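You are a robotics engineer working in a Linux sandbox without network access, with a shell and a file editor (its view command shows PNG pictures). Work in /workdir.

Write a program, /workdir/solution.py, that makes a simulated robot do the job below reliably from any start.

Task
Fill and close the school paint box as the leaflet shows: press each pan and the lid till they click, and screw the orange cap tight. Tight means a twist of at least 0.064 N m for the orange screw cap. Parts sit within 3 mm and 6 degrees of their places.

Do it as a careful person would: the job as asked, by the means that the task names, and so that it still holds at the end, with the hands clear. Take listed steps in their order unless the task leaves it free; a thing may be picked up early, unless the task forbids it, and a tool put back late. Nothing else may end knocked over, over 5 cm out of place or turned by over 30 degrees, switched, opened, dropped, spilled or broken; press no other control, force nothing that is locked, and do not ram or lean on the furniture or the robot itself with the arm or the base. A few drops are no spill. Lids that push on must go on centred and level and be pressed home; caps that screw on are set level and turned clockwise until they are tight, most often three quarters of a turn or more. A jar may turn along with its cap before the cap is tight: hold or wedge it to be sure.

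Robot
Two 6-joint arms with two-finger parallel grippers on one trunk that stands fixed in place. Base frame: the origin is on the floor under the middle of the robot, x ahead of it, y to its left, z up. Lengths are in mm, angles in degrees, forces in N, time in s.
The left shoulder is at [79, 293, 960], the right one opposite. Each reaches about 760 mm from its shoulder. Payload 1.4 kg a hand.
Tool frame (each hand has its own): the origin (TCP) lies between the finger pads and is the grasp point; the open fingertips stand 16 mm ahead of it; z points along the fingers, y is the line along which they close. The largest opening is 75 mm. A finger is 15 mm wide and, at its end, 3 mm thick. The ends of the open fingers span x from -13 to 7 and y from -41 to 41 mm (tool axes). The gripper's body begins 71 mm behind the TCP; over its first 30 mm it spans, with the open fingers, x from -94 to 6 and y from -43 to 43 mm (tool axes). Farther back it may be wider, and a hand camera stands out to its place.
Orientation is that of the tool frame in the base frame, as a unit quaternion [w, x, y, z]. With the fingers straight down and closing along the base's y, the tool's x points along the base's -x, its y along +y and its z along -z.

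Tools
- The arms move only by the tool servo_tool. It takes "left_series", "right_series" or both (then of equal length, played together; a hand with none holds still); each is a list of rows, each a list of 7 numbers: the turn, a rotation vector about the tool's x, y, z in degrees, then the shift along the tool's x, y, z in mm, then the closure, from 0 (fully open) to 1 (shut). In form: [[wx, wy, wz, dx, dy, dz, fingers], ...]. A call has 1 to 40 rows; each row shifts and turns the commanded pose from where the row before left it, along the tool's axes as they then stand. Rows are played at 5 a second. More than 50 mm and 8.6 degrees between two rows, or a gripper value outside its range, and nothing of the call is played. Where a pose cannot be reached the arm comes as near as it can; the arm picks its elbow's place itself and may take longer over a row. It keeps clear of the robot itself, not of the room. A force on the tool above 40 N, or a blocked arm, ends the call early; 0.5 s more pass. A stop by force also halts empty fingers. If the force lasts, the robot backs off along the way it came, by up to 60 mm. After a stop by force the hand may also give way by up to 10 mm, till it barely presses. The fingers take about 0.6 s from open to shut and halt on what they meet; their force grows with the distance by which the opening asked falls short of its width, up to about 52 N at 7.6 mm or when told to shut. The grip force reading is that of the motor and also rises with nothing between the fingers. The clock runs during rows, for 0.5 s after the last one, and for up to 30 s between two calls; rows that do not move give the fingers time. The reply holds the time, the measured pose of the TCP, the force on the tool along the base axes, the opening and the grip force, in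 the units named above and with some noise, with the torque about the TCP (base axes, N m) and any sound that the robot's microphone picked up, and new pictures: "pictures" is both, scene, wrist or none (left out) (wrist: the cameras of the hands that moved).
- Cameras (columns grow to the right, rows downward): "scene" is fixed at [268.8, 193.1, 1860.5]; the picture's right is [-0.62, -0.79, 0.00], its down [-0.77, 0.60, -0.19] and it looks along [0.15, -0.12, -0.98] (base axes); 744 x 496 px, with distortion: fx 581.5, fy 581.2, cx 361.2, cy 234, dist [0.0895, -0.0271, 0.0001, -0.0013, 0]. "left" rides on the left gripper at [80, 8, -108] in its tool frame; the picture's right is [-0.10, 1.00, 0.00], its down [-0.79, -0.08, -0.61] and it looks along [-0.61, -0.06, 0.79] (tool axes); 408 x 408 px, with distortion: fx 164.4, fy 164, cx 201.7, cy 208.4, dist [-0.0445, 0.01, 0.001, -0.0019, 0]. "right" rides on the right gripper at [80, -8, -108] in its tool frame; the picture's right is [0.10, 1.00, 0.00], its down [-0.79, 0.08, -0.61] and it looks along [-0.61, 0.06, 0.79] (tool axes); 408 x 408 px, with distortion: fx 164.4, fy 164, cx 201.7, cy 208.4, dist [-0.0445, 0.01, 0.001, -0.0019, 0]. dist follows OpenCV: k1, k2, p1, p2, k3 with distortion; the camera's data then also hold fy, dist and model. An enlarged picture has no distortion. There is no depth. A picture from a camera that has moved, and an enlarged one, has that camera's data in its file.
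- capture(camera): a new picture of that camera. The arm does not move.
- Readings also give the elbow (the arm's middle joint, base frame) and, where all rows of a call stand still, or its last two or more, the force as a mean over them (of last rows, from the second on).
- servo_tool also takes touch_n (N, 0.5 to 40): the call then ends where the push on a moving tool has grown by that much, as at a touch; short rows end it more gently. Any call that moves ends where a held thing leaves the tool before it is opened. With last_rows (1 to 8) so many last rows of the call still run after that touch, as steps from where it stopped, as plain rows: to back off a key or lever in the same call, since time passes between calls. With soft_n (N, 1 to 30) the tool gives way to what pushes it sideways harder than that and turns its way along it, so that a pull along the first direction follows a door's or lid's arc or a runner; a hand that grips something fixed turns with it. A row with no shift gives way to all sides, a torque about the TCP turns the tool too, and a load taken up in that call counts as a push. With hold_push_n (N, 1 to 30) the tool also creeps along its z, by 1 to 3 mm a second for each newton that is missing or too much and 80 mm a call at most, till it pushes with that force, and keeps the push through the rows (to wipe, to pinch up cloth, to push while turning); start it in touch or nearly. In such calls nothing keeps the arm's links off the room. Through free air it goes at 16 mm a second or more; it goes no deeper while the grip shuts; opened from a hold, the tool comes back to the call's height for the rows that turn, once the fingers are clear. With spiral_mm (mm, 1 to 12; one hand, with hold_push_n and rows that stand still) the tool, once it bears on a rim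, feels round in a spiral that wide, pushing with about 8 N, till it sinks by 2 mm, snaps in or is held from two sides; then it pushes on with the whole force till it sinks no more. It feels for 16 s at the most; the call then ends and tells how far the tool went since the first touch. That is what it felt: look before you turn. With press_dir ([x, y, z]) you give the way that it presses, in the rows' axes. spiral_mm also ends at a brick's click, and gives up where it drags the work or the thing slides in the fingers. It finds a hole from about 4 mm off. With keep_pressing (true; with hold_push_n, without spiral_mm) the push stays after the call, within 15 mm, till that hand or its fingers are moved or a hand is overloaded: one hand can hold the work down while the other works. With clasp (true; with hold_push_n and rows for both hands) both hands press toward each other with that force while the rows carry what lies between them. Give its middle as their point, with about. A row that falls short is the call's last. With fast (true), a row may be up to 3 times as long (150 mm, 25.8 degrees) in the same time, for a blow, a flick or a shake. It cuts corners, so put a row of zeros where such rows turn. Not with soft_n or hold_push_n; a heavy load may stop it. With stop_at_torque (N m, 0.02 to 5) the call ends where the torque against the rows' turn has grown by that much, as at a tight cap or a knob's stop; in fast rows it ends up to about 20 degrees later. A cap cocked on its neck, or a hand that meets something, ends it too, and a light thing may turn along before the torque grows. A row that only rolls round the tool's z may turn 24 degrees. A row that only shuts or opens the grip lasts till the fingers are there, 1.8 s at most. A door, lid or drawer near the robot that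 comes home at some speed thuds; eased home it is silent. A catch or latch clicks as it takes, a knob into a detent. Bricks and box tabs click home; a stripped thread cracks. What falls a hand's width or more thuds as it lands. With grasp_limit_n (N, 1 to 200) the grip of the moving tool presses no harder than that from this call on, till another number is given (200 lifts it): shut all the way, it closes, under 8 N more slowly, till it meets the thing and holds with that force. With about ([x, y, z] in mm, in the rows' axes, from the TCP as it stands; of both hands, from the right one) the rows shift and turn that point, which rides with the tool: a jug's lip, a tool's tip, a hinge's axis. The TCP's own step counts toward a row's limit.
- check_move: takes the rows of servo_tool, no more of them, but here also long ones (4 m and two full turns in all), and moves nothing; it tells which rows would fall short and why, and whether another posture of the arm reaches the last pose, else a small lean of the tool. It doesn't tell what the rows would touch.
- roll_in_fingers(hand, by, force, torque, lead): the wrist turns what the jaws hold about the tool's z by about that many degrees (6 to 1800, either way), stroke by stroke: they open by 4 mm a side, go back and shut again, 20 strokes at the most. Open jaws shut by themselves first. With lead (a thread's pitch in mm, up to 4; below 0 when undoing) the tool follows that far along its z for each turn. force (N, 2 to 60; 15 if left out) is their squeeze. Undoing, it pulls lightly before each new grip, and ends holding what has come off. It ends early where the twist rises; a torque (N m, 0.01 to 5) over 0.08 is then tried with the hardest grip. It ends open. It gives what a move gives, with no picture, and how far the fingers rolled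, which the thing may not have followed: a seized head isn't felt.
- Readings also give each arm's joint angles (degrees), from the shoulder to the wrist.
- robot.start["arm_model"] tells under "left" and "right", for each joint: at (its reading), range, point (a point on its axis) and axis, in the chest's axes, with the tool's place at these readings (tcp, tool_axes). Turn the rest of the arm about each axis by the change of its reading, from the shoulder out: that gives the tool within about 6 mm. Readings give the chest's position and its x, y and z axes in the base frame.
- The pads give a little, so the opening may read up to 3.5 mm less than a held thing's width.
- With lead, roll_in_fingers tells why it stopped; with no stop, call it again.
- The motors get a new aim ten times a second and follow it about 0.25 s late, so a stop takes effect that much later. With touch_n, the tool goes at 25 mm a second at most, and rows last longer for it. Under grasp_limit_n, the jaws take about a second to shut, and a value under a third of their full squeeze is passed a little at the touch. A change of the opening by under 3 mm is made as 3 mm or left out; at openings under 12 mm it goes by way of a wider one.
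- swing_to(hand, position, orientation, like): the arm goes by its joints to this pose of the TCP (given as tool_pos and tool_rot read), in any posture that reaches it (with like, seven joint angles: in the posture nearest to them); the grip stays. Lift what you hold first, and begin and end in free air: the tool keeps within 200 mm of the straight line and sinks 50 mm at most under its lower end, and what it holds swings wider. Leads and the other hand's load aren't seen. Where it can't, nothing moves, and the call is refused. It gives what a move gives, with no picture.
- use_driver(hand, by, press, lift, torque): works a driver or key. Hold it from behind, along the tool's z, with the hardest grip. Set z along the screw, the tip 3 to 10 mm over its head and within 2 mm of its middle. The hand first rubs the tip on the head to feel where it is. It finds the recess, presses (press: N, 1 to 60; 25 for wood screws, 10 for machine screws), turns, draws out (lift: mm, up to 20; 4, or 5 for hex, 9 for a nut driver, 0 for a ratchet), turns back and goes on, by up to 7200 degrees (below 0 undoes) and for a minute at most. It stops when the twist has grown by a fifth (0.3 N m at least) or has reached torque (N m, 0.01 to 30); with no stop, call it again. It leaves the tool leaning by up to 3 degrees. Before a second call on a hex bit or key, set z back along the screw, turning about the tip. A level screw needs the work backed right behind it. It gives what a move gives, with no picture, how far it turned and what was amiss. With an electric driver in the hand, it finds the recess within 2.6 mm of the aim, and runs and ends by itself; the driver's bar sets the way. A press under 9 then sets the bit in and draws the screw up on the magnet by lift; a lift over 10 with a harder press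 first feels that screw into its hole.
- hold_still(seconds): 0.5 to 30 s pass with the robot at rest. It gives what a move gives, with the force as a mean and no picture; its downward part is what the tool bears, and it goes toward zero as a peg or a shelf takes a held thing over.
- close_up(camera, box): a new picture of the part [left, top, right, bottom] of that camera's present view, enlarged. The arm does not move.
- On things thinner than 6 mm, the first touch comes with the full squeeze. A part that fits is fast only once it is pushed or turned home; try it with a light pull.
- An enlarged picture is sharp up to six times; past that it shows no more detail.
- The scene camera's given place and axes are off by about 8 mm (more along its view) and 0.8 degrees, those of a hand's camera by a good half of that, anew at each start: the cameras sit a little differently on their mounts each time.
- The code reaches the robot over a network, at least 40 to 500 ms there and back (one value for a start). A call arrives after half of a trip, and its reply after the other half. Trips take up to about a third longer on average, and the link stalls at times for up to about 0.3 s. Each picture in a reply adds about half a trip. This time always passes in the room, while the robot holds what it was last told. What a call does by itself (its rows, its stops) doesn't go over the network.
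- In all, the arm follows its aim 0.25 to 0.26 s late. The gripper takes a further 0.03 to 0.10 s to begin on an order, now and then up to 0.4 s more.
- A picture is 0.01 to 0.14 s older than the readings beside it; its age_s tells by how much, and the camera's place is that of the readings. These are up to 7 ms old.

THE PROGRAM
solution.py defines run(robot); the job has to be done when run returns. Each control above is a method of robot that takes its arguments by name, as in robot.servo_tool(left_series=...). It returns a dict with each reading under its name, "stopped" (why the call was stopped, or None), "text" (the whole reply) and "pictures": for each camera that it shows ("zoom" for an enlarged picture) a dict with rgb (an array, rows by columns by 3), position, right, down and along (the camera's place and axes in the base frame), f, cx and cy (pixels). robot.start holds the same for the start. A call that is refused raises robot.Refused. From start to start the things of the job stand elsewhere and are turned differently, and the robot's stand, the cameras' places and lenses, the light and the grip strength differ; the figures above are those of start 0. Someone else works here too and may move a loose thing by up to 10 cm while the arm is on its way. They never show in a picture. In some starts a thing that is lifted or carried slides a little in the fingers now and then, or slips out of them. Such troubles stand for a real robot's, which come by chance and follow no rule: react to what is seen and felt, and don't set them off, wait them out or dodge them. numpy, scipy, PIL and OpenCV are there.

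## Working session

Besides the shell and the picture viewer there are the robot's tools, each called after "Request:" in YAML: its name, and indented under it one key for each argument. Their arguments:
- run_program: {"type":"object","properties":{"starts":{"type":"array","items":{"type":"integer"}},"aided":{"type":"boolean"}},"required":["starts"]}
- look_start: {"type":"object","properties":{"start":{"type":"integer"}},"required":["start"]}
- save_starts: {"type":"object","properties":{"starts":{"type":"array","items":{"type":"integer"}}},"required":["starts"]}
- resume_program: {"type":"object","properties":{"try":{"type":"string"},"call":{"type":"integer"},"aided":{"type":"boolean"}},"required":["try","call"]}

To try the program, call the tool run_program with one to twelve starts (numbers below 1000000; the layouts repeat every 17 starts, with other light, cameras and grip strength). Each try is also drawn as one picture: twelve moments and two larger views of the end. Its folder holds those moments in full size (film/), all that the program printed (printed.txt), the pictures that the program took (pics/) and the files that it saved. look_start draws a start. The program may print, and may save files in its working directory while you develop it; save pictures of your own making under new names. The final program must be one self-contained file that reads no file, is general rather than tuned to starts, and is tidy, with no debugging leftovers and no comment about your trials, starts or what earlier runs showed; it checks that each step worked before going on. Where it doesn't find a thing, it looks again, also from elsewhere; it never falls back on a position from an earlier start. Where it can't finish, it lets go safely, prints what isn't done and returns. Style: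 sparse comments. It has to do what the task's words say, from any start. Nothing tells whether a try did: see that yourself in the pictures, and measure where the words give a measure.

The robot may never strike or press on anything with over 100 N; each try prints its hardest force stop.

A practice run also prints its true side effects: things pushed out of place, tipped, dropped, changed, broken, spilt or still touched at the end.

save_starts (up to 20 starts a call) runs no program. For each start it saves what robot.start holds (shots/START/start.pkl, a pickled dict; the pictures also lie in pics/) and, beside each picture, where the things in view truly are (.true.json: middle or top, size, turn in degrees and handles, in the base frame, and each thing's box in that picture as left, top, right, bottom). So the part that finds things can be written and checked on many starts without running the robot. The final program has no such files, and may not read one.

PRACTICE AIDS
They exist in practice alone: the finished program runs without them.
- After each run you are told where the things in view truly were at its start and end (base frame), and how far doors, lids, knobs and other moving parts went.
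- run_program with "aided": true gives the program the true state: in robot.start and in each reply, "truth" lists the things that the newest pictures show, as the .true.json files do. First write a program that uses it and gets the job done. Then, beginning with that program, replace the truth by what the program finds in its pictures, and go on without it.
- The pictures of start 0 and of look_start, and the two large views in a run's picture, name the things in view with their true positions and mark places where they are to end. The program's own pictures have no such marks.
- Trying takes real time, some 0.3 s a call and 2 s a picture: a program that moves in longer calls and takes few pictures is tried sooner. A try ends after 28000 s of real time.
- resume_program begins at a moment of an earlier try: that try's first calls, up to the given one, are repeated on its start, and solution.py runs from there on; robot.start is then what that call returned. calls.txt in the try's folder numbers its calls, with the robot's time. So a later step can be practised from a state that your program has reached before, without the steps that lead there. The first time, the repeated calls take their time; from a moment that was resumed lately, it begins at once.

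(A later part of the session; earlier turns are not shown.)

```bash
cd /workdir && ls && wc -l src/*.py dev/*.py && cat src/00_head.py src/10_geom.py src/15_calib.py src/20_view.py
```

```text
dev
pics
runs
shots
solution.py
src
start0
    28 src/00_head.py
   127 src/10_geom.py
    84 src/15_calib.py
   170 src/20_view.py
    40 src/25_hand.py
    57 src/30_box.py
    57 src/35_terrain.py
   209 src/40_shapes.py
   120 src/45_search.py
   147 src/46_spot.py
   231 src/50_arm.py
    97 src/55_grasp.py
    16 src/57_steps.py
    89 src/58_plan.py
   227 src/60_bench.py
   212 src/70_job.py
  1911 dev/_all.py
   129 dev/ba.py
    37 dev/ba2.py
    49 dev/base.py
     4 dev/build.py
    33 dev/c1.py
     8 dev/c10.py
    35 dev/c2.py
    23 dev/c3.py
    26 dev/c4.py
    36 dev/c5.py
    27 dev/c6.py
    14 dev/c7.py
    30 dev/c8.py
    14 dev/c9.py
    43 dev/d1.py
    68 dev/dbg.py
    20 dev/e2.py
    20 dev/e3.py
    20 dev/e4.py
    46 dev/e5.py
     7 dev/k1.py
    24 dev/kin.py
    19 dev/kin0.py
    14 dev/l1.py
    21 dev/l2.py
    23 dev/l3.py
    14 dev/l4.py
    15 dev/lay.py
    26 dev/lib.py
    14 dev/mont.py
    36 dev/p1.py
    17 dev/p2.py
    20 dev/r1.py
    24 dev/r10.py
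    13 dev/r2.py
    34 dev/r3.py
     7 dev/r4.py
    18 dev/r5.py
    33 dev/r6.py
    11 dev/r7.py
    11 dev/r8.py
    12 dev/r9.py
    18 dev/reach.py
    25 dev/s1.py
    14 dev/s2.py
    20 dev/t1.py
     6 dev/v1.py
     6 dev/v2.py
     6 dev/v3.py
     7 dev/v4.py
    11 dev/v5.py
    18 dev/x1.py
    64 dev/x2.py
     6 dev/x3.py
    26 dev/x4.py
    11 dev/x5.py
    22 dev/x6.py
   105 dev/xbase.py
    11 dev/y1.py
    22 dev/y2.py
  5315 total
"""Fill and close the school paint box.

All work is done in the box's frame: the origin lies under the middle of the box on the
board, x points away from the robot, y to its left. Poses are 4 x 4 matrices, in mm.
"""
import collections
import copy
import functools
import itertools

import cv2
import numpy as np
from scipy import ndimage
from scipy.optimize import linear_sum_assignment
from scipy.spatial.transform import Rotation

X, Y, Z = np.eye(3)
DEG = np.pi / 180
HANDS = ("left", "right")
SIDE = {"left": 1, "right": -1}


class Failure(Exception):
    """The job cannot be carried on."""


class Setback(Exception):
    """A step went wrong, but can be tried again."""


# ---------------------------------------------------------------- geometry

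def unit(v):
    v = np.asarray(v, float)
    return v / np.maximum(np.linalg.norm(v, axis=-1, keepdims=True), 1e-12)


def pose(rot=None, pos=(0, 0, 0)):
    rot, pos = np.eye(3) if rot is None else np.asarray(rot), np.asarray(pos, float)
    out = np.zeros(np.broadcast_shapes(rot.shape[:-2], pos.shape[:-1]) + (4, 4))
    out[..., :3, :3], out[..., :3, 3], out[..., 3, 3] = rot, pos, 1
    return out


def rot(axis, angle):
    """Rotation matrices about one axis, by angles in radians."""
    k = np.cross(np.eye(3), unit(axis))
    a = np.asarray(angle, float)[..., None, None]
    return np.eye(3) + np.sin(a) * k + (1 - np.cos(a)) * (k @ k)


def exp(vec):
    return cv2.Rodrigues(np.asarray(vec, float))[0]


def log(mat):
    return Rotation.from_matrix(mat[..., :3, :3]).as_rotvec()


def inv(t):
    r = np.swapaxes(t[..., :3, :3], -1, -2)
    return pose(r, -(r @ t[..., :3, 3:])[..., 0])


def apply(t, pts):
    return np.asarray(pts, float) @ np.swapaxes(t[..., :3, :3], -1, -2) + t[..., None, :3, 3]


def moved(t, step):
    """The pose shifted by step[:3] and turned about its own origin by step[3:], in outer axes."""
    step = np.r_[step, np.zeros(6 - len(step))]
    return pose(exp(step[3:]) @ t[:3, :3], t[:3, 3] + step[:3])


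def raised(t, height):
    return moved(t, height * Z)


def gap(a, b):
    """The step that moves pose a to pose b."""
    turn = b[..., :3, :3] @ np.swapaxes(a[..., :3, :3], -1, -2)
    return np.concatenate([b[..., :3, 3] - a[..., :3, 3], log(turn)], -1)


def norm(v):
    return np.linalg.norm(v, axis=-1)


def sigmas(mm, degrees):
    return np.r_[np.broadcast_to(mm, 3), np.broadcast_to(degrees, 3) * DEG]


def corners(lo, hi):
    return np.array(list(itertools.product(*zip(lo, hi))), float)


# ---------------------------------------------------------------- arm kinematics

DOWN = np.diag([-1.0, 1.0, -1.0])
UPPER_ARM, FOREARM, ELBOW_BEND, WRIST = 264.0, np.hypot(245, 60), np.arctan2(60, 245), 74.0
TOOL_OFFSET = np.array([44.0, 0, 166.3])


def arm_root(hand):
    return np.array([60.0, 300.0 * SIDE[hand], 960.0])


def facing(yaw, tilt):
    """Fingers down, then leaned forward by tilt and turned by yaw (degrees)."""
    return rot(Z, np.multiply(yaw, DEG)) @ rot(Y, np.multiply(tilt, -DEG)) @ DOWN


def chain(hand, q):
    """Tool pose in the base frame, with each joint's axis and a point on it."""
    q = np.moveaxis(np.asarray(q, float), -1, 0)
    spin = rot(Z, q[0])
    out, across = spin[..., 0], spin[..., 1]

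    def link(length, from_up):
        return length * (np.sin(from_up)[..., None] * out + np.cos(from_up)[..., None] * Z)

    shoulder = arm_root(hand) + 20 * out
    elbow = shoulder + link(UPPER_ARM, q[1])
    wrist = elbow + link(FOREARM, q[1] + q[2] - ELBOW_BEND)
    centre = wrist + link(WRIST, q[1] + q[2] + q[3])
    pitched = spin @ rot(Y, q[1] + q[2] + q[3] - np.pi)
    turn = pitched @ rot(X, q[4]) @ DOWN @ rot(Z, q[5])
    axes = np.stack([Z + 0 * out, across, across, across, pitched[..., 0], turn[..., 2]], -2)
    points = np.stack([shoulder - 20 * out, shoulder, elbow, wrist, centre, centre], -2)
    return pose(turn, centre + turn @ TOOL_OFFSET), axes, points


def jacobian(hand, q):
    tool, axes, points = chain(hand, q)
    lever = np.cross(axes, tool[..., None, :3, 3] - points)
    return np.swapaxes(np.concatenate([lever, axes], -1), -1, -2)


def joints(hand, tool):
    """Joint angles for tool poses in the base frame, and how far the arm is stretched."""
    turn = tool[..., :3, :3]
    w = tool[..., :3, 3] - turn @ TOOL_OFFSET - arm_root(hand)
    spin = np.arctan2(w[..., 1], w[..., 0])
    local = rot(Z, -spin) @ turn
    pitch = np.arctan2(local[..., 0, 2], -local[..., 2, 2])
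    sway = np.arcsin(np.clip(local[..., 1, 2], -1, 1))
    ahead = np.cos(pitch)[..., None] * local[..., 0, :] + np.sin(pitch)[..., None] * local[..., 2, :]
    roll = np.arctan2(ahead[..., 1], -ahead[..., 0])
    r = np.hypot(w[..., 0], w[..., 1]) - 20 - WRIST * np.sin(pitch)
    h = w[..., 2] + WRIST * np.cos(pitch)
    stretch = np.hypot(r, h)
    bend = np.arccos(np.clip((stretch ** 2 - UPPER_ARM ** 2 - FOREARM ** 2) / (2 * UPPER_ARM * FOREARM), -1, 1))
    lift = np.arctan2(r, h) - np.arctan2(FOREARM * np.sin(bend), UPPER_ARM + FOREARM * np.cos(bend))
    elbow = bend + ELBOW_BEND
    return np.stack([spin, lift, elbow, np.pi - lift - elbow - pitch, sway, roll], -1), stretch


# ---------------------------------------------------------------- self-calibration

class Calibration:
    """Where an arm's tool and camera truly are in the box's frame, learnt from what the camera sees.

    The unknowns are the box's pose, the joints' offsets, their sag and the camera's seat.
    """

    SPREAD = np.r_[sigmas((30, 30, 15), (0.3, 0.3, 2)), np.multiply((0.4, 0.5, 0.5, 3, 3, 3), DEG),
                   np.multiply((0, 0.05, 0.05, 0.1, 0.1, 0), DEG / 100) + 1e-9, sigmas(4, 0.6)]
    DROOP = np.multiply((0, -0.75, 0.5, 0, 0, 0), DEG)
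    SAG = np.multiply((0, 0.17, -0.1, 0.52, 0.61, 0), DEG / 100)
    LEAN = np.multiply((0, 0, 0, 0, 0.6, 0), DEG)
    PLAY = sigmas(0.8, 0.13)

    def __init__(self, hand, box, seat):
        self.hand, self.box, self.seat = hand, box, seat
        self.values, self.spread = np.zeros(24), np.diag(self.SPREAD ** 2)
        self.sightings, self.seat_info = [], np.zeros((6, 6))
        self.seat_sum = np.zeros(6)

    def slack(self, q, values):
        tool, axes, points = chain(self.hand, q)
        weight = apply(tool, [[-40.0, 0, -100]])
        lever = (np.cross(weight - points, -Z) * axes).sum(-1)
        return self.DROOP + values[6:12] + (self.SAG + values[12:18]) * lever

    def tool(self, q, values=None):
        values = self.values if values is None else values
        return inv(moved(self.box, self.LEAN + values[:6])) @ chain(self.hand, q + self.slack(q, values))[0]

    def mount(self, values=None):
        return moved(self.seat, (self.values if values is None else values)[18:])

    def camera(self, q, values=None):
        return self.tool(q, values) @ self.mount(values)

    def joints(self, tool):
        """The joint readings at which the tool truly has this pose, and the arm's stretch."""
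        q, stretch = joints(self.hand, moved(self.box, self.LEAN + self.values[:6]) @ tool)
        return q - self.slack(q, self.values), stretch

    def slopes(self, q):
        here = self.camera(q)
        return np.stack([gap(here, self.camera(q, self.values + 1e-5 * e)) / 1e-5 for e in np.eye(24)], -1)

    def doubt(self, q):
        """Covariance of the camera's pose at these joint readings."""
        slopes = self.slopes(q)
        return slopes @ self.spread @ slopes.T + np.diag(self.PLAY ** 2)

    def add_camera(self, q, camera, info):
        self.sightings.append((q, camera, np.linalg.solve(np.eye(6) + info * self.PLAY ** 2, info)))
        self.solve()

    def add_mount(self, mount, info):
        self.seat_info = self.seat_info + info
        self.seat_sum = self.seat_sum + info @ gap(self.seat, mount)
        self.solve()

    def solve(self):
        for _ in range(2 if len(self.sightings) < 8 else 1):
            info, pull = np.diag(self.SPREAD ** -2.0), -self.values / self.SPREAD ** 2
            info[18:, 18:] += self.seat_info
            pull[18:] += self.seat_sum - self.seat_info @ self.values[18:]
            if self.sightings:
                q, seen, trust = map(np.array, zip(*self.sightings))
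                slopes, miss = self.slopes(q), gap(self.camera(q), seen)
                if len(q) > 4:
                    trust = trust / (1 + np.einsum("ni,nij,nj->n", miss, trust, miss) / 30)[:, None, None]
                info += np.einsum("nia,nij,njb->ab", slopes, trust, slopes, optimize=True)
                pull += np.einsum("nia,nij,nj->a", slopes, trust, miss)
            scale = np.outer(self.SPREAD, self.SPREAD)
            self.spread = np.linalg.inv(info * scale) * scale
            self.values = self.values + self.spread @ pull


def carry_over(frm, to):
    """Turns a small step of a rigid thing, given at one point, into its step at another point."""
    out = np.eye(6)
    out[:3, 3:] = np.cross(np.eye(3), to - frm).T
    return out


# ---------------------------------------------------------------- pictures and edge fitting

class View:
    """An undistorted picture, the pose of its camera and what is known to block the sight."""

    def __init__(self, pic, cam):
        self.rgb = cv2.GaussianBlur(pic["rgb"].astype(np.float32), (0, 0), 0.8)
        self.f, self.centre = pic["f"], np.array([pic["cx"], pic["cy"]]) - 0.5
        self.cam = cam
        self.clear = np.zeros(self.rgb.shape[:2], np.float32)
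        self.clear[2:-2, 2:-2] = 1
        self.grain = max(0.4, 1.1 * float(np.median(abs(self.rgb[2::3, ::3] - self.rgb[:-2:3, ::3]))))

    def unblocked(self):
        twin = copy.copy(self)
        twin.clear = np.pad(np.ones_like(self.clear)[2:-2, 2:-2], 2)
        return twin

    @property
    def eye(self):
        return self.cam[:3, 3]

    def pixels(self, pts):
        local = (np.asarray(pts, float) - self.eye) @ self.cam[:3, :3]
        depth = np.maximum(local[..., 2], 1.0)
        return local[..., :2] / depth[..., None] * self.f + self.centre, depth

    def rays(self, uv):
        flat = (np.asarray(uv, float) - self.centre) / self.f
        return unit(np.concatenate([flat, np.ones_like(flat[..., :1])], -1) @ self.cam[:3, :3].T)

    def on_plane(self, uv, height):
        rays = self.rays(uv)
        return self.eye + rays * (height - self.eye[2]) / rays[..., 2:]

    @staticmethod
    def sample(image, uv):
        grid = np.clip(uv, -9, 9999).astype(np.float32).reshape(len(uv), -1, 2)
        return cv2.remap(image, grid, None, cv2.INTER_LINEAR).reshape(uv.shape[:-1] + image.shape[2:])

    def block(self, pts, margin):
        """Marks the convex hull of the points as hiding what lies behind it."""
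        uv, depth = self.pixels(pts)
        hull = cv2.convexHull(np.clip(uv, -5000, 5000).round().astype(np.int32))
        cv2.fillConvexPoly(self.clear, hull, 0)
        cv2.polylines(self.clear, [hull], True, 0, int(min(2 * margin * self.f / depth.mean(), 60)) + 1)

    def block_fingers(self, tool, opening, margin=1.0):
        for finger in apply(tool, finger_sections(opening)):
            for a, b in zip(finger, finger[1:]):
                self.block(np.r_[a, b], margin)
        self.block(apply(tool, corners((-100, -50, -120), (8, 50, -55))), margin)


class Edges:
    """Points on a model's edges, each with the edge's direction and the side that faces outward.

    sign tells what the inner side looks like: 1 brighter, -1 darker, 2 bluer, 0 just different.
    blur is how far (mm) the step may lie from the point.
    """

    TINTS = np.array([[0, 0, 0], [1, 1, 1], [-4.5, 0.9, 3.3], [-1, -1, -1]]) / 3
    FIELDS = ("points", "along", "out", "sign", "blur")

    def __init__(self, points, along, out, sign=0, blur=0.12):
        self.points = np.asarray(points, float).reshape(-1, 3)
        self.along, self.out = (np.broadcast_to(v, self.points.shape) for v in (along, out))
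        self.sign, self.blur = (np.broadcast_to(v, len(self.points)) for v in (sign, blur))

    def __len__(self):
        return len(self.points)

    def __getitem__(self, keep):
        return Edges(*(getattr(self, k)[keep] for k in self.FIELDS))

    def placed(self, t):
        return Edges(apply(t, self.points), self.along @ t[:3, :3].T, self.out @ t[:3, :3].T, self.sign, self.blur)

    @staticmethod
    def join(parts):
        return Edges(*(np.concatenate([getattr(p, k) for p in parts]) for k in Edges.FIELDS))

    @staticmethod
    def line(a, b, out, sign=0, step=3.0):
        a, b = np.asarray(a, float), np.asarray(b, float)
        n = max(1, round(float(norm(b - a)) / step))
        return Edges(a + np.outer((np.arange(n) + 0.5) / n, b - a), unit(b - a), out, sign)

    @staticmethod
    def rectangle(centre, size, sign=0, step=3.0, trim=1.0):
        sides = [(s * d * size[i] / 2, e * (size[1 - i] / 2 - trim), s * d)
                 for i, (d, e) in enumerate(((X, Y), (Y, X))) for s in (-1, 1)]
        return Edges.join([Edges.line(centre + mid - half, centre + mid + half, out, sign, step)
                           for mid, half, out in sides])


def find_steps(view, edges, reach):
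    """Looks across each edge for the best step in the picture, within reach (mm).

    Returns the edges in sight, their normals in the picture, the steps' pixels and their strength.
    """
    uv, depth = view.pixels(edges.points)
    keep = (view.sample(view.clear, uv) > 0.99) & (depth > 20) if len(edges) else np.zeros(0, bool)
    edges, uv, depth = edges[keep], uv[keep], depth[keep]
    if not len(edges):
        return edges, uv, uv, depth
    run = view.pixels(edges.points + 0.1 * edges.along)[0] - uv
    normal = unit(run) @ [[0, 1], [-1, 0]]
    normal *= np.sign(((view.pixels(edges.points + 0.1 * edges.out)[0] - uv) * normal).sum(1))[:, None]
    pitch = np.maximum(reach * view.f / depth, 2.5) / 12
    spots = uv[:, None] + (pitch[:, None] * np.arange(-12, 13))[..., None] * normal[:, None]
    half = np.maximum(pitch, 1.0)[:, None, None] * normal[:, None]
    slope = sum(view.sample(view.rgb, spots + k * run[:, None] - half) -
                view.sample(view.rgb, spots + k * run[:, None] + half) for k in (-7, 0, 7)) / 3
    sign = edges.sign.astype(int)[:, None]
    strength = np.where(sign == 0, norm(slope) / 1.5, (slope * Edges.TINTS[sign]).sum(-1))
    strength *= np.minimum(view.sample(view.clear, spots - 2 * half), view.sample(view.clear, spots + 2 * half)) > 0.99
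    peak = (strength[:, 1:-1] >= strength[:, :-2]) & (strength[:, 1:-1] > strength[:, 2:])
    best = np.argmax(peak * strength[:, 1:-1] * np.exp(-np.linspace(-1, 1, 23) ** 2), 1) + 1
    rows = np.arange(len(best))
    a, b, c = (strength[rows, best + k] for k in (-1, 0, 1))
    offset = best - 12 + np.clip(0.5 * (c - a) / np.maximum(2 * b - a - c, 1e-6), -0.5, 0.5)
    return edges, normal, uv + (offset * pitch)[:, None] * normal, np.maximum(b, 0) * peak[rows, best - 1]


class Fit:
    """A model's pose found from its edges in some views, held near a prior pose.

    model(view, pose) gives the edges in sight, in the model's own frame. Each view may be off
    sideways by about slack. info is the pictures' information matrix, support the number of edge
    points that were found where the pose puts them, and share their part of all points in sight.
    """

    def __init__(self, model, views, start, spread, reaches, prior=None, slack=1e-3, shifts=None):
        self.pose, self.shifts = start, np.zeros((len(views), 2)) if shifts is None else shifts
        prior = start if prior is None else prior
        hold = np.eye(6 + self.shifts.size) / slack ** 2
        hold[:6, :6] = np.diag(spread ** -2.0) if np.ndim(spread) == 1 else np.linalg.inv(spread)
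        for reach in reaches:
            found = [find_steps(v, model(v, self.pose).placed(self.seen_by(v, k)), reach) for k, v in enumerate(views)]
            local = [apply(inv(self.seen_by(v, k)), found[k][0].points) for k, v in enumerate(views)]
            trust = np.concatenate([f[3] ** 2 / (f[3] ** 2 + (3.5 * v.grain) ** 2) for f, v in zip(found, views)])
            for tolerance in (0.6 * reach, 0.3 * reach):
                parts = [self.linearise(v, k, local[k], found[k]) for k, v in enumerate(views)]
                miss, slopes, noise = (np.concatenate(x) for x in zip(*parts))
                weight = trust / (1 + (miss / np.maximum(tolerance, noise)) ** 2) ** 2 / noise ** 2 / 8
                info = slopes.T * weight @ slopes
                pull = slopes.T @ (weight * miss) + hold @ np.r_[gap(self.pose, prior), -self.shifts.ravel()]
                step = np.linalg.solve(info + hold, pull)
                self.pose, self.shifts = moved(self.pose, step[:6]), self.shifts + step[6:].reshape(-1, 2)
        self.info, self.spread = info[:6, :6], np.linalg.inv(info + hold)[:6, :6]
        self.support = float((trust / (1 + ((miss - slopes @ step) / (2 * noise)) ** 4)).sum())
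        self.count = len(trust)
        self.share, self.merit = self.support / max(self.count, 1), self.support - 0.4 * self.count

    def seen_by(self, view, k):
        return pose(self.pose[:3, :3], self.pose[:3, 3] + view.cam[:3, :2] @ self.shifts[k])

    def linearise(self, view, k, local, found):
        edges, normal, target, _ = found
        place = self.seen_by(view, k)
        points = apply(place, local)
        uv, depth = view.pixels(points)
        push = np.c_[normal, -((uv - view.centre) * normal).sum(1) / view.f] @ view.cam[:3, :3].T
        slopes = np.c_[push, np.cross(points - place[:3, 3], push), np.zeros((len(uv), self.shifts.size))]
        slopes[:, 6 + 2 * k:8 + 2 * k] = normal
        scale = depth / view.f
        return ((target - uv) * normal).sum(1) * scale, slopes, np.hypot(edges.blur, 0.5 * scale)
```

```bash
cd /workdir && cat src/25_hand.py src/30_box.py src/35_terrain.py src/40_shapes.py
```

```text
# ---------------------------------------------------------------- the gripper's shape

OPEN, TIP = 75.0, 16.0
# Cross-sections of a finger in tool axes: z, least x, greatest x, thickness.
FINGER = np.array([[16, -4.3, 5, 3.3], [9, -11.1, 5.5, 4.3], [2, -17.1, 6, 5.1], [-8, -23.8, 6.7, 6.3],
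                   [-22, -32.2, 7.5, 9], [-35, -60, 8, 14], [-57, -96, 8, 21]])


def finger_sections(opening):
    """Corner points of both fingers: side, section, corner, xyz."""
    return np.array([[corners((x0, side * opening / 2, z), (x1, side * (opening / 2 + thick), z))[::2]
                      for z, x0, x1, thick in FINGER] for side in (-1, 1)])


def finger_outline(opening):
    """The open fingers' outline as their own camera sees it."""
    lines = []
    for side, finger in zip((-1, 1), finger_sections(opening)):
        back, front = finger[:5, 0], finger[:4, 3]
        lines += [Edges.line(a, b, Z - X, -1, 2.5) for a, b in zip(back, back[1:])]
        lines += [Edges.line(a, b, side * Y, -1, 1.5) for a, b in zip(front, front[1:])]
        lines += [Edges.line(finger[0, 2], finger[0, 0], Z, -1, 1.8), Edges.line(finger[0, 2], finger[0, 3], Z, -1, 1)]
    return Edges.join(lines)


def hand_points(opening):
    """Points all over the side of the hand that comes near things: fingers, body, camera and wrist."""
    sections = finger_sections(opening)
    levels = np.r_[16:2:-3.5, 2:-22:-6, -22:-58:-11.6]
    shares = np.interp(-levels, -FINGER[:, 0], np.arange(len(FINGER)))
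    low, part = np.minimum(shares.astype(int), len(FINGER) - 2), shares[:, None, None]
    rings = sections[:, low] * (1 - part + low[:, None, None]) + sections[:, low + 1] * (part - low[:, None, None])
    flanks = (rings[:, :, :2] + rings[:, :, 2:]) / 2
    body = list(itertools.product((-96, -70, -44, -18, 8), (-46, -28, -9, 9, 28, 46), (-66,)))
    body += list(itertools.product((-96, -44, 8), (-46, 46), (-105, -165)))
    camera = list(itertools.product((30, 55, 78, 101), (-20, -7, 7, 20), (-99,)))
    camera += list(itertools.product((101,), (-20, 0, 20), (-124,)))
    return np.r_[rings.reshape(-1, 3), flanks.reshape(-1, 3), body, camera]


# ---------------------------------------------------------------- the box

PAN_ROWS, PAN_COLUMNS = (42.0, -14.0), 96.0 - 28 * np.arange(6)
PAN_SLOT = (33.0, 23.0)
FRAMES = {"well": ((39.0, -88.0, 13.1), (35.2, 35.2)),
          "dabber": ((-9.0, -88.0, 10.0), (28.0, 38.0)),
          "eraser": ((-51.0, -88.0, 9.0), (20.0, 42.0))}
BRUSH_LINE = -53.0
POSTS = [((BRUSH_LINE, y, 20.0), (16.0, 3.0)) for y in (107.5, -51.5)] + \
        [((BRUSH_LINE + side * 6.5, y, 19.0), (3.0, 6.0)) for y in (58.0, -2.0) for side in (-1, 1)]


def box_tops():
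    """The top faces of the white frames, as (centre, size, 1 for a face or -1 for a hole in it)."""
    tops = [((x, 26.0, 10.0), (39.0, 173.0), 1) for x in PAN_ROWS]
    tops += [((x, y, 10.0), PAN_SLOT, -1) for x in PAN_ROWS for y in PAN_COLUMNS]
    for centre, size in FRAMES.values():
        tops += [(centre, np.add(size, 4), 1), (centre, size, -1)]
    return [(np.array(c), np.array(s), k) for c, s, k in tops + [(c, s, 1) for c, s in POSTS]]


BOX_EDGES = Edges.join([Edges.rectangle(c, s, k, 4.0, 0.5) for c, s, k in box_tops()])
BOX_HALF = np.array([75.0, 120.0])


def grid(low, high, height, cell):
    xs, ys = np.meshgrid(np.arange(low[0], high[0], cell), np.arange(low[1], high[1], cell), indexing="ij")
    return np.stack([xs, ys, np.full(xs.shape, height)], -1)


def top_view(view, points):
    """The picture's colours at a grid of points, and where these are in sight."""
    uv, depth = view.pixels(points)
    return view.sample(view.rgb, uv), (view.sample(view.clear, uv) > 0.99) & (depth > 20)


def box_guesses(view, reach, cell):
    """Likely poses of the box within reach of where it is thought to be, by its blue and white pattern."""
    half = BOX_HALF + 15
    rgb, seen = top_view(view, grid(-half - reach, half + reach, 9, cell))
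    if not seen.any():
        return []
    blue = np.clip((rgb[..., 2] - rgb[..., 0]) / (rgb[..., 2] + rgb[..., 0] + 8), 0, 0.5)
    blue = cv2.GaussianBlur(((blue - blue[seen].mean()) * seen).astype(np.float32), (0, 0), 1)
    guesses = []
    for yaw, scale in itertools.product(np.arange(-9, 10, 3) * DEG, (0.93, 1, 1.07)):
        spots = (grid(-half, half, 0, cell) @ rot(Z, yaw))[..., :2] / scale
        pattern = (abs(spots) < BOX_HALF).all(-1).astype(np.float32)
        for centre, size, kind in box_tops():
            pattern[(abs(spots - centre[:2]) < size / 2 + kind).all(-1)] = kind < 0
        pattern = cv2.GaussianBlur(pattern, (0, 0), 2 / cell) - 0.6 * cv2.GaussianBlur(pattern, (0, 0), 12 / cell)
        match = cv2.matchTemplate(blue, (pattern - pattern.mean()) / pattern.std(), cv2.TM_CCORR)
        spot = np.r_[np.multiply(np.unravel_index(match.argmax(), match.shape), cell) - reach, 0]
        guesses.append((match.max(), pose(rot(Z, yaw), view.eye + (spot - view.eye) / scale)))
    return [guess for _, guess in sorted(guesses, key=lambda g: -g[0])[:5]]


# ---------------------------------------------------------------- what stands on the table

TABLE = -12.0
BOARD = np.array([[-155.0, -415.0], [125.0, 415.0]])


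class Terrain:
    """The height of the table and of all that is on it, on a millimetre grid."""

    LOW, SIZE = np.array([-480, -720]), np.array([800, 1440])

    def __init__(self, height=None):
        self.height = np.full(self.SIZE, TABLE, np.float32) if height is None else height

    def copy(self):
        return Terrain(self.height.copy())

    def add(self, points):
        cells = (np.asarray(points)[:, :2] - self.LOW).round().astype(np.int32)
        low, high = np.clip(cells.min(0), 0, self.SIZE), np.clip(cells.max(0) + 1, 0, self.SIZE)
        patch = self.height[low[0]:high[0], low[1]:high[1]]
        if patch.size:
            cover = cv2.fillConvexPoly(np.zeros(patch.shape, np.uint8), cv2.convexHull((cells - low)[:, ::-1].copy()), 1)
            np.maximum(patch, np.max(np.asarray(points)[:, 2]), out=patch, where=cover > 0)

    def widened(self, margin, steps=0, drop=0.0):
        """Everything grown sideways by margin, then by further steps of 2 mm that each lie lower by drop."""
        height = cv2.dilate(self.height, np.ones((2 * margin + 1,) * 2, np.uint8))
        for _ in range(steps):
            height = np.maximum(height, cv2.dilate(height, np.ones((5, 5), np.uint8)) - drop)
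        return Terrain(height)

    def at(self, points):
        cells = np.clip((points[..., :2] - self.LOW + 0.5).astype(np.int32), 0, self.SIZE - 1)
        return self.height[cells[..., 0], cells[..., 1]]

    def clearance(self, points):
        return (points[..., 2] - self.at(points)).min(-1)


def furniture(box):
    """The fixed things around the empty box, whose pose in the base frame is given."""
    terrain = Terrain()
    terrain.add(corners((*BOARD[0], 0), (*BOARD[1], 0)))
    terrain.add(corners((152, -200, 0), (300, 200, 250)))  # the leaflet on its stand
    terrain.add(apply(inv(box), corners((-200, -520, 0), (150, 520, 895))))  # the robot's trunk
    for hand in HANDS:
        terrain.add(apply(inv(box), arm_root(hand) + corners((-55, -55, 0), (55, 55, 80))))
    terrain.add(corners((*-BOX_HALF, 0), (*BOX_HALF, 6)))
    for side, (near, far) in itertools.product((-1, 1), (((72, -120), BOX_HALF), ((-75, 117), BOX_HALF))):
        terrain.add(corners((*near, 0), (*far, 12)) * (side, side, 1))
    for centre, size, kind in box_tops():
        if kind > 0:
            terrain.add(centre + corners((*-size / 2, 0), (*size / 2, 0)))
    return terrain


# ---------------------------------------------------------------- the parts' shapes

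class Solid:
    """A convex piece with rounded edges. Each edge point lies between two faces, with normals a and b."""

    sign, creased = 0, True

    def outline(self, eye):
        """The fields of Edges, and which of them are in sight, for eyes of shape (..., 3)."""
        sight = unit(eye[..., None, :] - self.base)
        a, b = (sight * self.a).sum(-1), (sight * self.b).sum(-1)
        ridge = unit(self.a + self.b)
        rim = a * b < 0
        out = unit(np.cross(self.along, sight))
        out *= np.sign((out * ridge).sum(-1, keepdims=True) + 1e-9)
        radius = np.broadcast_to(self.radius, len(self.base))
        points = self.base + radius[:, None] * np.where(rim[..., None], out, ridge)
        blur = np.where(rim, 0.12, 0.12 + 0.25 * radius)
        crease = (np.minimum(a, b) > 0.3) & self.creased
        return points, np.broadcast_to(self.along, points.shape), out, 0 * a + self.sign, blur, rim | crease

    def hull(self):
        return self.base + self.a * np.max(self.radius) + self.b * np.max(self.radius)

    def crossing(self, eye, way, axes):
        first, last = ((self.centre + side * (self.half - 0.3) - eye)[..., axes] / way[..., axes] for side in (-1, 1))
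        return np.minimum(first, last).max(-1), np.maximum(first, last).min(-1)


class Block(Solid):
    def __init__(self, size, radius, height=0.0, step=2.5):
        self.half, self.radius, self.centre = np.divide(size, 2), radius, height * Z
        rows = []
        for i, sa, sb in itertools.product(range(3), (-1, 1), (-1, 1)):
            along, a, b = np.roll(np.eye(3), -i, 0) * [[1], [sa], [sb]]
            n = round(2 * (self.half[i] - radius) / step)
            rows += [(self.centre + (a + b + along * (2 * k + 1 - n) / n) * (self.half - radius), along, a, b)
                     for k in range(n)]
        self.base, self.along, self.a, self.b = np.swapaxes(rows, 0, 1)

    def faces(self):
        """For each way to pinch it: the closing axis, the width, and the half size of the face that the pads meet."""
        return [(axis, 2 * self.half[axis], self.half - 0.5 * np.max(self.radius)) for axis in range(3)]

    def hull(self):
        return self.centre + corners(-self.half, self.half)

    def hides(self, eye, points):
        enter, leave = self.crossing(eye, points - eye + 1e-9, [0, 1, 2])
        return (enter < leave) & (enter < 1)


class Drum(Solid):
    def __init__(self, width, length, radius, height=0.0, step=2.5):
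        self.half, self.radius, self.centre = np.array([width, width, length]) / 2, radius, height * Z
        n = round(np.pi * width / step)
        self.a = np.tile(rot(Z, np.arange(n) * 2 * np.pi / n) @ X, (2, 1))
        self.b = np.repeat([Z, -Z], n, 0)
        self.base, self.along = self.centre + (self.a + self.b) * (self.half - radius), np.cross(Z, self.a)
        n = round(length / step)
        self.levels = np.tile((2 * np.arange(n) + 1 - n) / n * (length / 2 - radius), 2)

    def faces(self):
        return [(0, 2 * self.half[0], np.array([9, 2, self.half[2] - 0.5]))]

    def outline(self, eye):
        toward = unit(eye * (1, 1, 0))[..., None, :]
        lean = np.minimum(self.half[0] / norm(eye[..., :2]), 1)[..., None, None]
        sides = np.repeat([-1, 1], len(self.levels) // 2)[:, None]
        out = lean * toward + np.sqrt(1 - lean ** 2) * sides * np.cross(Z, toward)
        points = self.centre + out * self.half[0] + self.levels[:, None] * Z
        steep = np.broadcast_to((norm(unit(eye)[..., :2]) > 0.3)[..., None], points.shape[:-1])
        flanks = points, np.broadcast_to(Z, points.shape), out, np.zeros(steep.shape), np.full(steep.shape, 0.25), steep
        return [np.concatenate(pair, eye.ndim - 1) for pair in zip(super().outline(eye), flanks)]

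    def hides(self, eye, points):
        way = points - eye + 1e-9
        enter, leave = self.crossing(eye, way, [2])
        square = (way[..., :2] ** 2).sum(-1)
        nearest = -(eye * way)[..., :2].sum(-1) / square
        depth = ((self.half[0] - 0.3) ** 2 - ((eye + nearest[..., None] * way)[..., :2] ** 2).sum(-1)) / square
        chord = np.sqrt(np.maximum(depth, 0))
        enter, leave = np.maximum(enter, nearest - chord), np.minimum(leave, nearest + chord)
        return (enter < leave) & (enter < 1)


class Lathe:
    """A slender piece turned about z, given as rows of height and radius."""

    def __init__(self, profile, marks, step=2.5):
        self.heights, self.radii = np.transpose(profile)
        self.levels = np.tile(np.arange(self.heights[0] + 1, self.heights[-1], step), 2)
        self.marks, self.centre = np.repeat(marks, 3), 0 * Z

    def faces(self):
        return [(0, 2 * self.radii.max(), np.array([9, 1.5, 14]))]

    def hull(self):
        half = np.array([self.radii.max(), self.radii.max(), self.heights[-1]])
        return corners(-half, half)

    def outline(self, eye):
        toward = unit(eye * (1, 1, 0))[..., None, :]
        flank = np.repeat([-1, 1], len(self.levels) // 2)[:, None] * np.cross(Z, toward)
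        ring = unit(toward + np.resize([-0.6, 0, 0.6], len(self.marks))[:, None] * np.cross(Z, toward))
        out, levels = np.concatenate([flank, ring], -2), np.r_[self.levels, self.marks]
        points = out * np.interp(levels, self.heights, self.radii)[:, None] + levels[:, None] * Z
        along = np.concatenate([0 * flank + Z, np.cross(Z, ring)], -2)
        out = np.concatenate([flank, 0 * ring + Z], -2)
        seen = norm(unit(eye[..., None, :] - points)[..., :2]) > 0.3
        return points, along, out, np.zeros(seen.shape), np.full(seen.shape, 0.2), seen

    def hides(self, eye, points):
        way = points - eye + 1e-9
        nearest = -(eye * way)[..., :2].sum(-1) / (way[..., :2] ** 2).sum(-1)
        spot = eye + nearest[..., None] * way
        return (nearest < 1) & (norm(spot[..., :2]) < np.interp(spot[..., 2], self.heights, self.radii, 0, 0))


class Shell(Block):
    """A block of clear, bluish plastic: only its rim shows, and it hides nothing."""

    sign, creased = 2, False

    def hides(self, eye, points):
        return np.zeros(points.shape[:-1], bool)


class Mouth:
    """The rim of a round opening in a face that looks up (side 1) or down (-1)."""

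    def __init__(self, width, height, side, step=2.5):
        n = round(np.pi * width / step)
        self.out, self.side = rot(Z, np.arange(n) * 2 * np.pi / n) @ X, side
        self.points = height * Z + self.out * width / 2

    def outline(self, eye):
        seen = unit(eye[..., None, :] - self.points)[..., 2] * self.side > 0.25
        points, along, out = (np.broadcast_to(v, seen.shape + (3,)) for v in (self.points, np.cross(Z, self.out), self.out))
        return points, along, out, np.full(seen.shape, -1), np.full(seen.shape, 0.15), seen

    @staticmethod
    def hides(eye, points):
        return np.zeros(points.shape[:-1], bool)


class Shape:
    """A part made of pieces, about the middle of its size. It is held by the first piece; turns leave it the same."""

    def __init__(self, name, size, pieces, turns):
        self.name, self.half, self.pieces, self.turns = name, np.divide(size, 2), pieces, np.array(turns)
        self.corners = corners(-self.half, self.half)
        self.rim = np.concatenate([np.linspace(a, b, int(norm(a - b) / 15) + 2) for a, b in itertools.combinations(self.corners, 2)
                                   if np.sum(a != b) == 1])
        self.hulls = [piece.hull() for piece in pieces if not isinstance(piece, Mouth)]

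    def outline(self, eye):
        parts = []
        for piece in self.pieces:
            *fields, seen = piece.outline(eye)
            for other in self.pieces:
                if other is not piece:
                    seen = seen & ~other.hides(eye[..., None, :], fields[0])
            parts.append((*fields, seen))
        return [np.concatenate(field, eye.ndim - 1) for field in zip(*parts)]

    def edges(self, view, place):
        *fields, seen = self.outline((view.eye - place[:3, 3]) @ place[:3, :3])
        return Edges(*fields)[seen]

    def hides(self, place, eye, points):
        start, ends = (eye - place[:3, 3]) @ place[:3, :3], (points - place[:3, 3]) @ place[:3, :3]
        return np.any([piece.hides(start, ends) for piece in self.pieces], 0)


class Pan(Shape):
    """A white body with a cake of paint on top. The rim around the cake is brighter than what borders on it."""

    def __init__(self):
        body, cake = Block((22, 32, 13.5), 1.2, -0.75), Block((19.6, 29.6, 1.5), 0.7, 6.75)
        upper, foot = body.a[:, 2] + body.b[:, 2] > 0, cake.a[:, 2] + cake.b[:, 2] < 0
        body.sign, body.creased, cake.creased = upper * 1, ~upper, False
        cake.base[foot] += (cake.a + cake.b)[foot] * cake.radius
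        cake.radius = cake.radius * ~foot
        super().__init__("pan", (22, 32, 15), [body, cake], spins(2))

    def outline(self, eye):
        points, along, out, sign, blur, seen = super().outline(eye)
        body, eye = self.pieces[0], eye[..., None, :]
        beside = points + 0.6 * out
        on_rim = body.hides(eye, eye + 2 * (beside - eye)) & (np.arange(seen.shape[-1]) >= len(body.base))
        return points, along, out, np.where(on_rim, -1, sign), blur, seen


def spins(n):
    return list(rot(Z, np.arange(n) * 2 * np.pi / n))


ANY_WAY_UP = spins(2) + [turn @ rot(X, np.pi) for turn in spins(2)]
PAN = Pan()
WELL = Shape("well", (34, 34, 25.3), [Block((34, 34, 18), 3.9, -3.65), Drum(24, 7.3, 0.3, 9), Mouth(21.3, 12.65, 1)], spins(4))
DABBER = Shape("dabber", (36, 26, 18), [Block((36, 26, 18), 2.8)], ANY_WAY_UP)
ERASER = Shape("eraser", (40, 18, 15), [Block((40, 18, 15), 2)], ANY_WAY_UP)
CAP = Shape("cap", (31.7, 31.7, 12), [Drum(31.7, 12, 1.4)], spins(24))
BRUSH = Shape("brush", (9, 9, 152), [Lathe(((-76, 2.7), (-60, 3.5), (-40, 4.3), (34, 4.3), (45, 3.8), (56, 3.5), (62, 4.1),
                                             (66, 3.5), (71, 2.5), (76, 0.6)), (-76, 34, 56))], spins(24))
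LID = Shape("lid", (150, 240, 35.4), [Block((12, 60, 14), 2, 24.7), Shell((149.8, 239.8, 35.4), 0.3, 0, 4)], spins(2))
```

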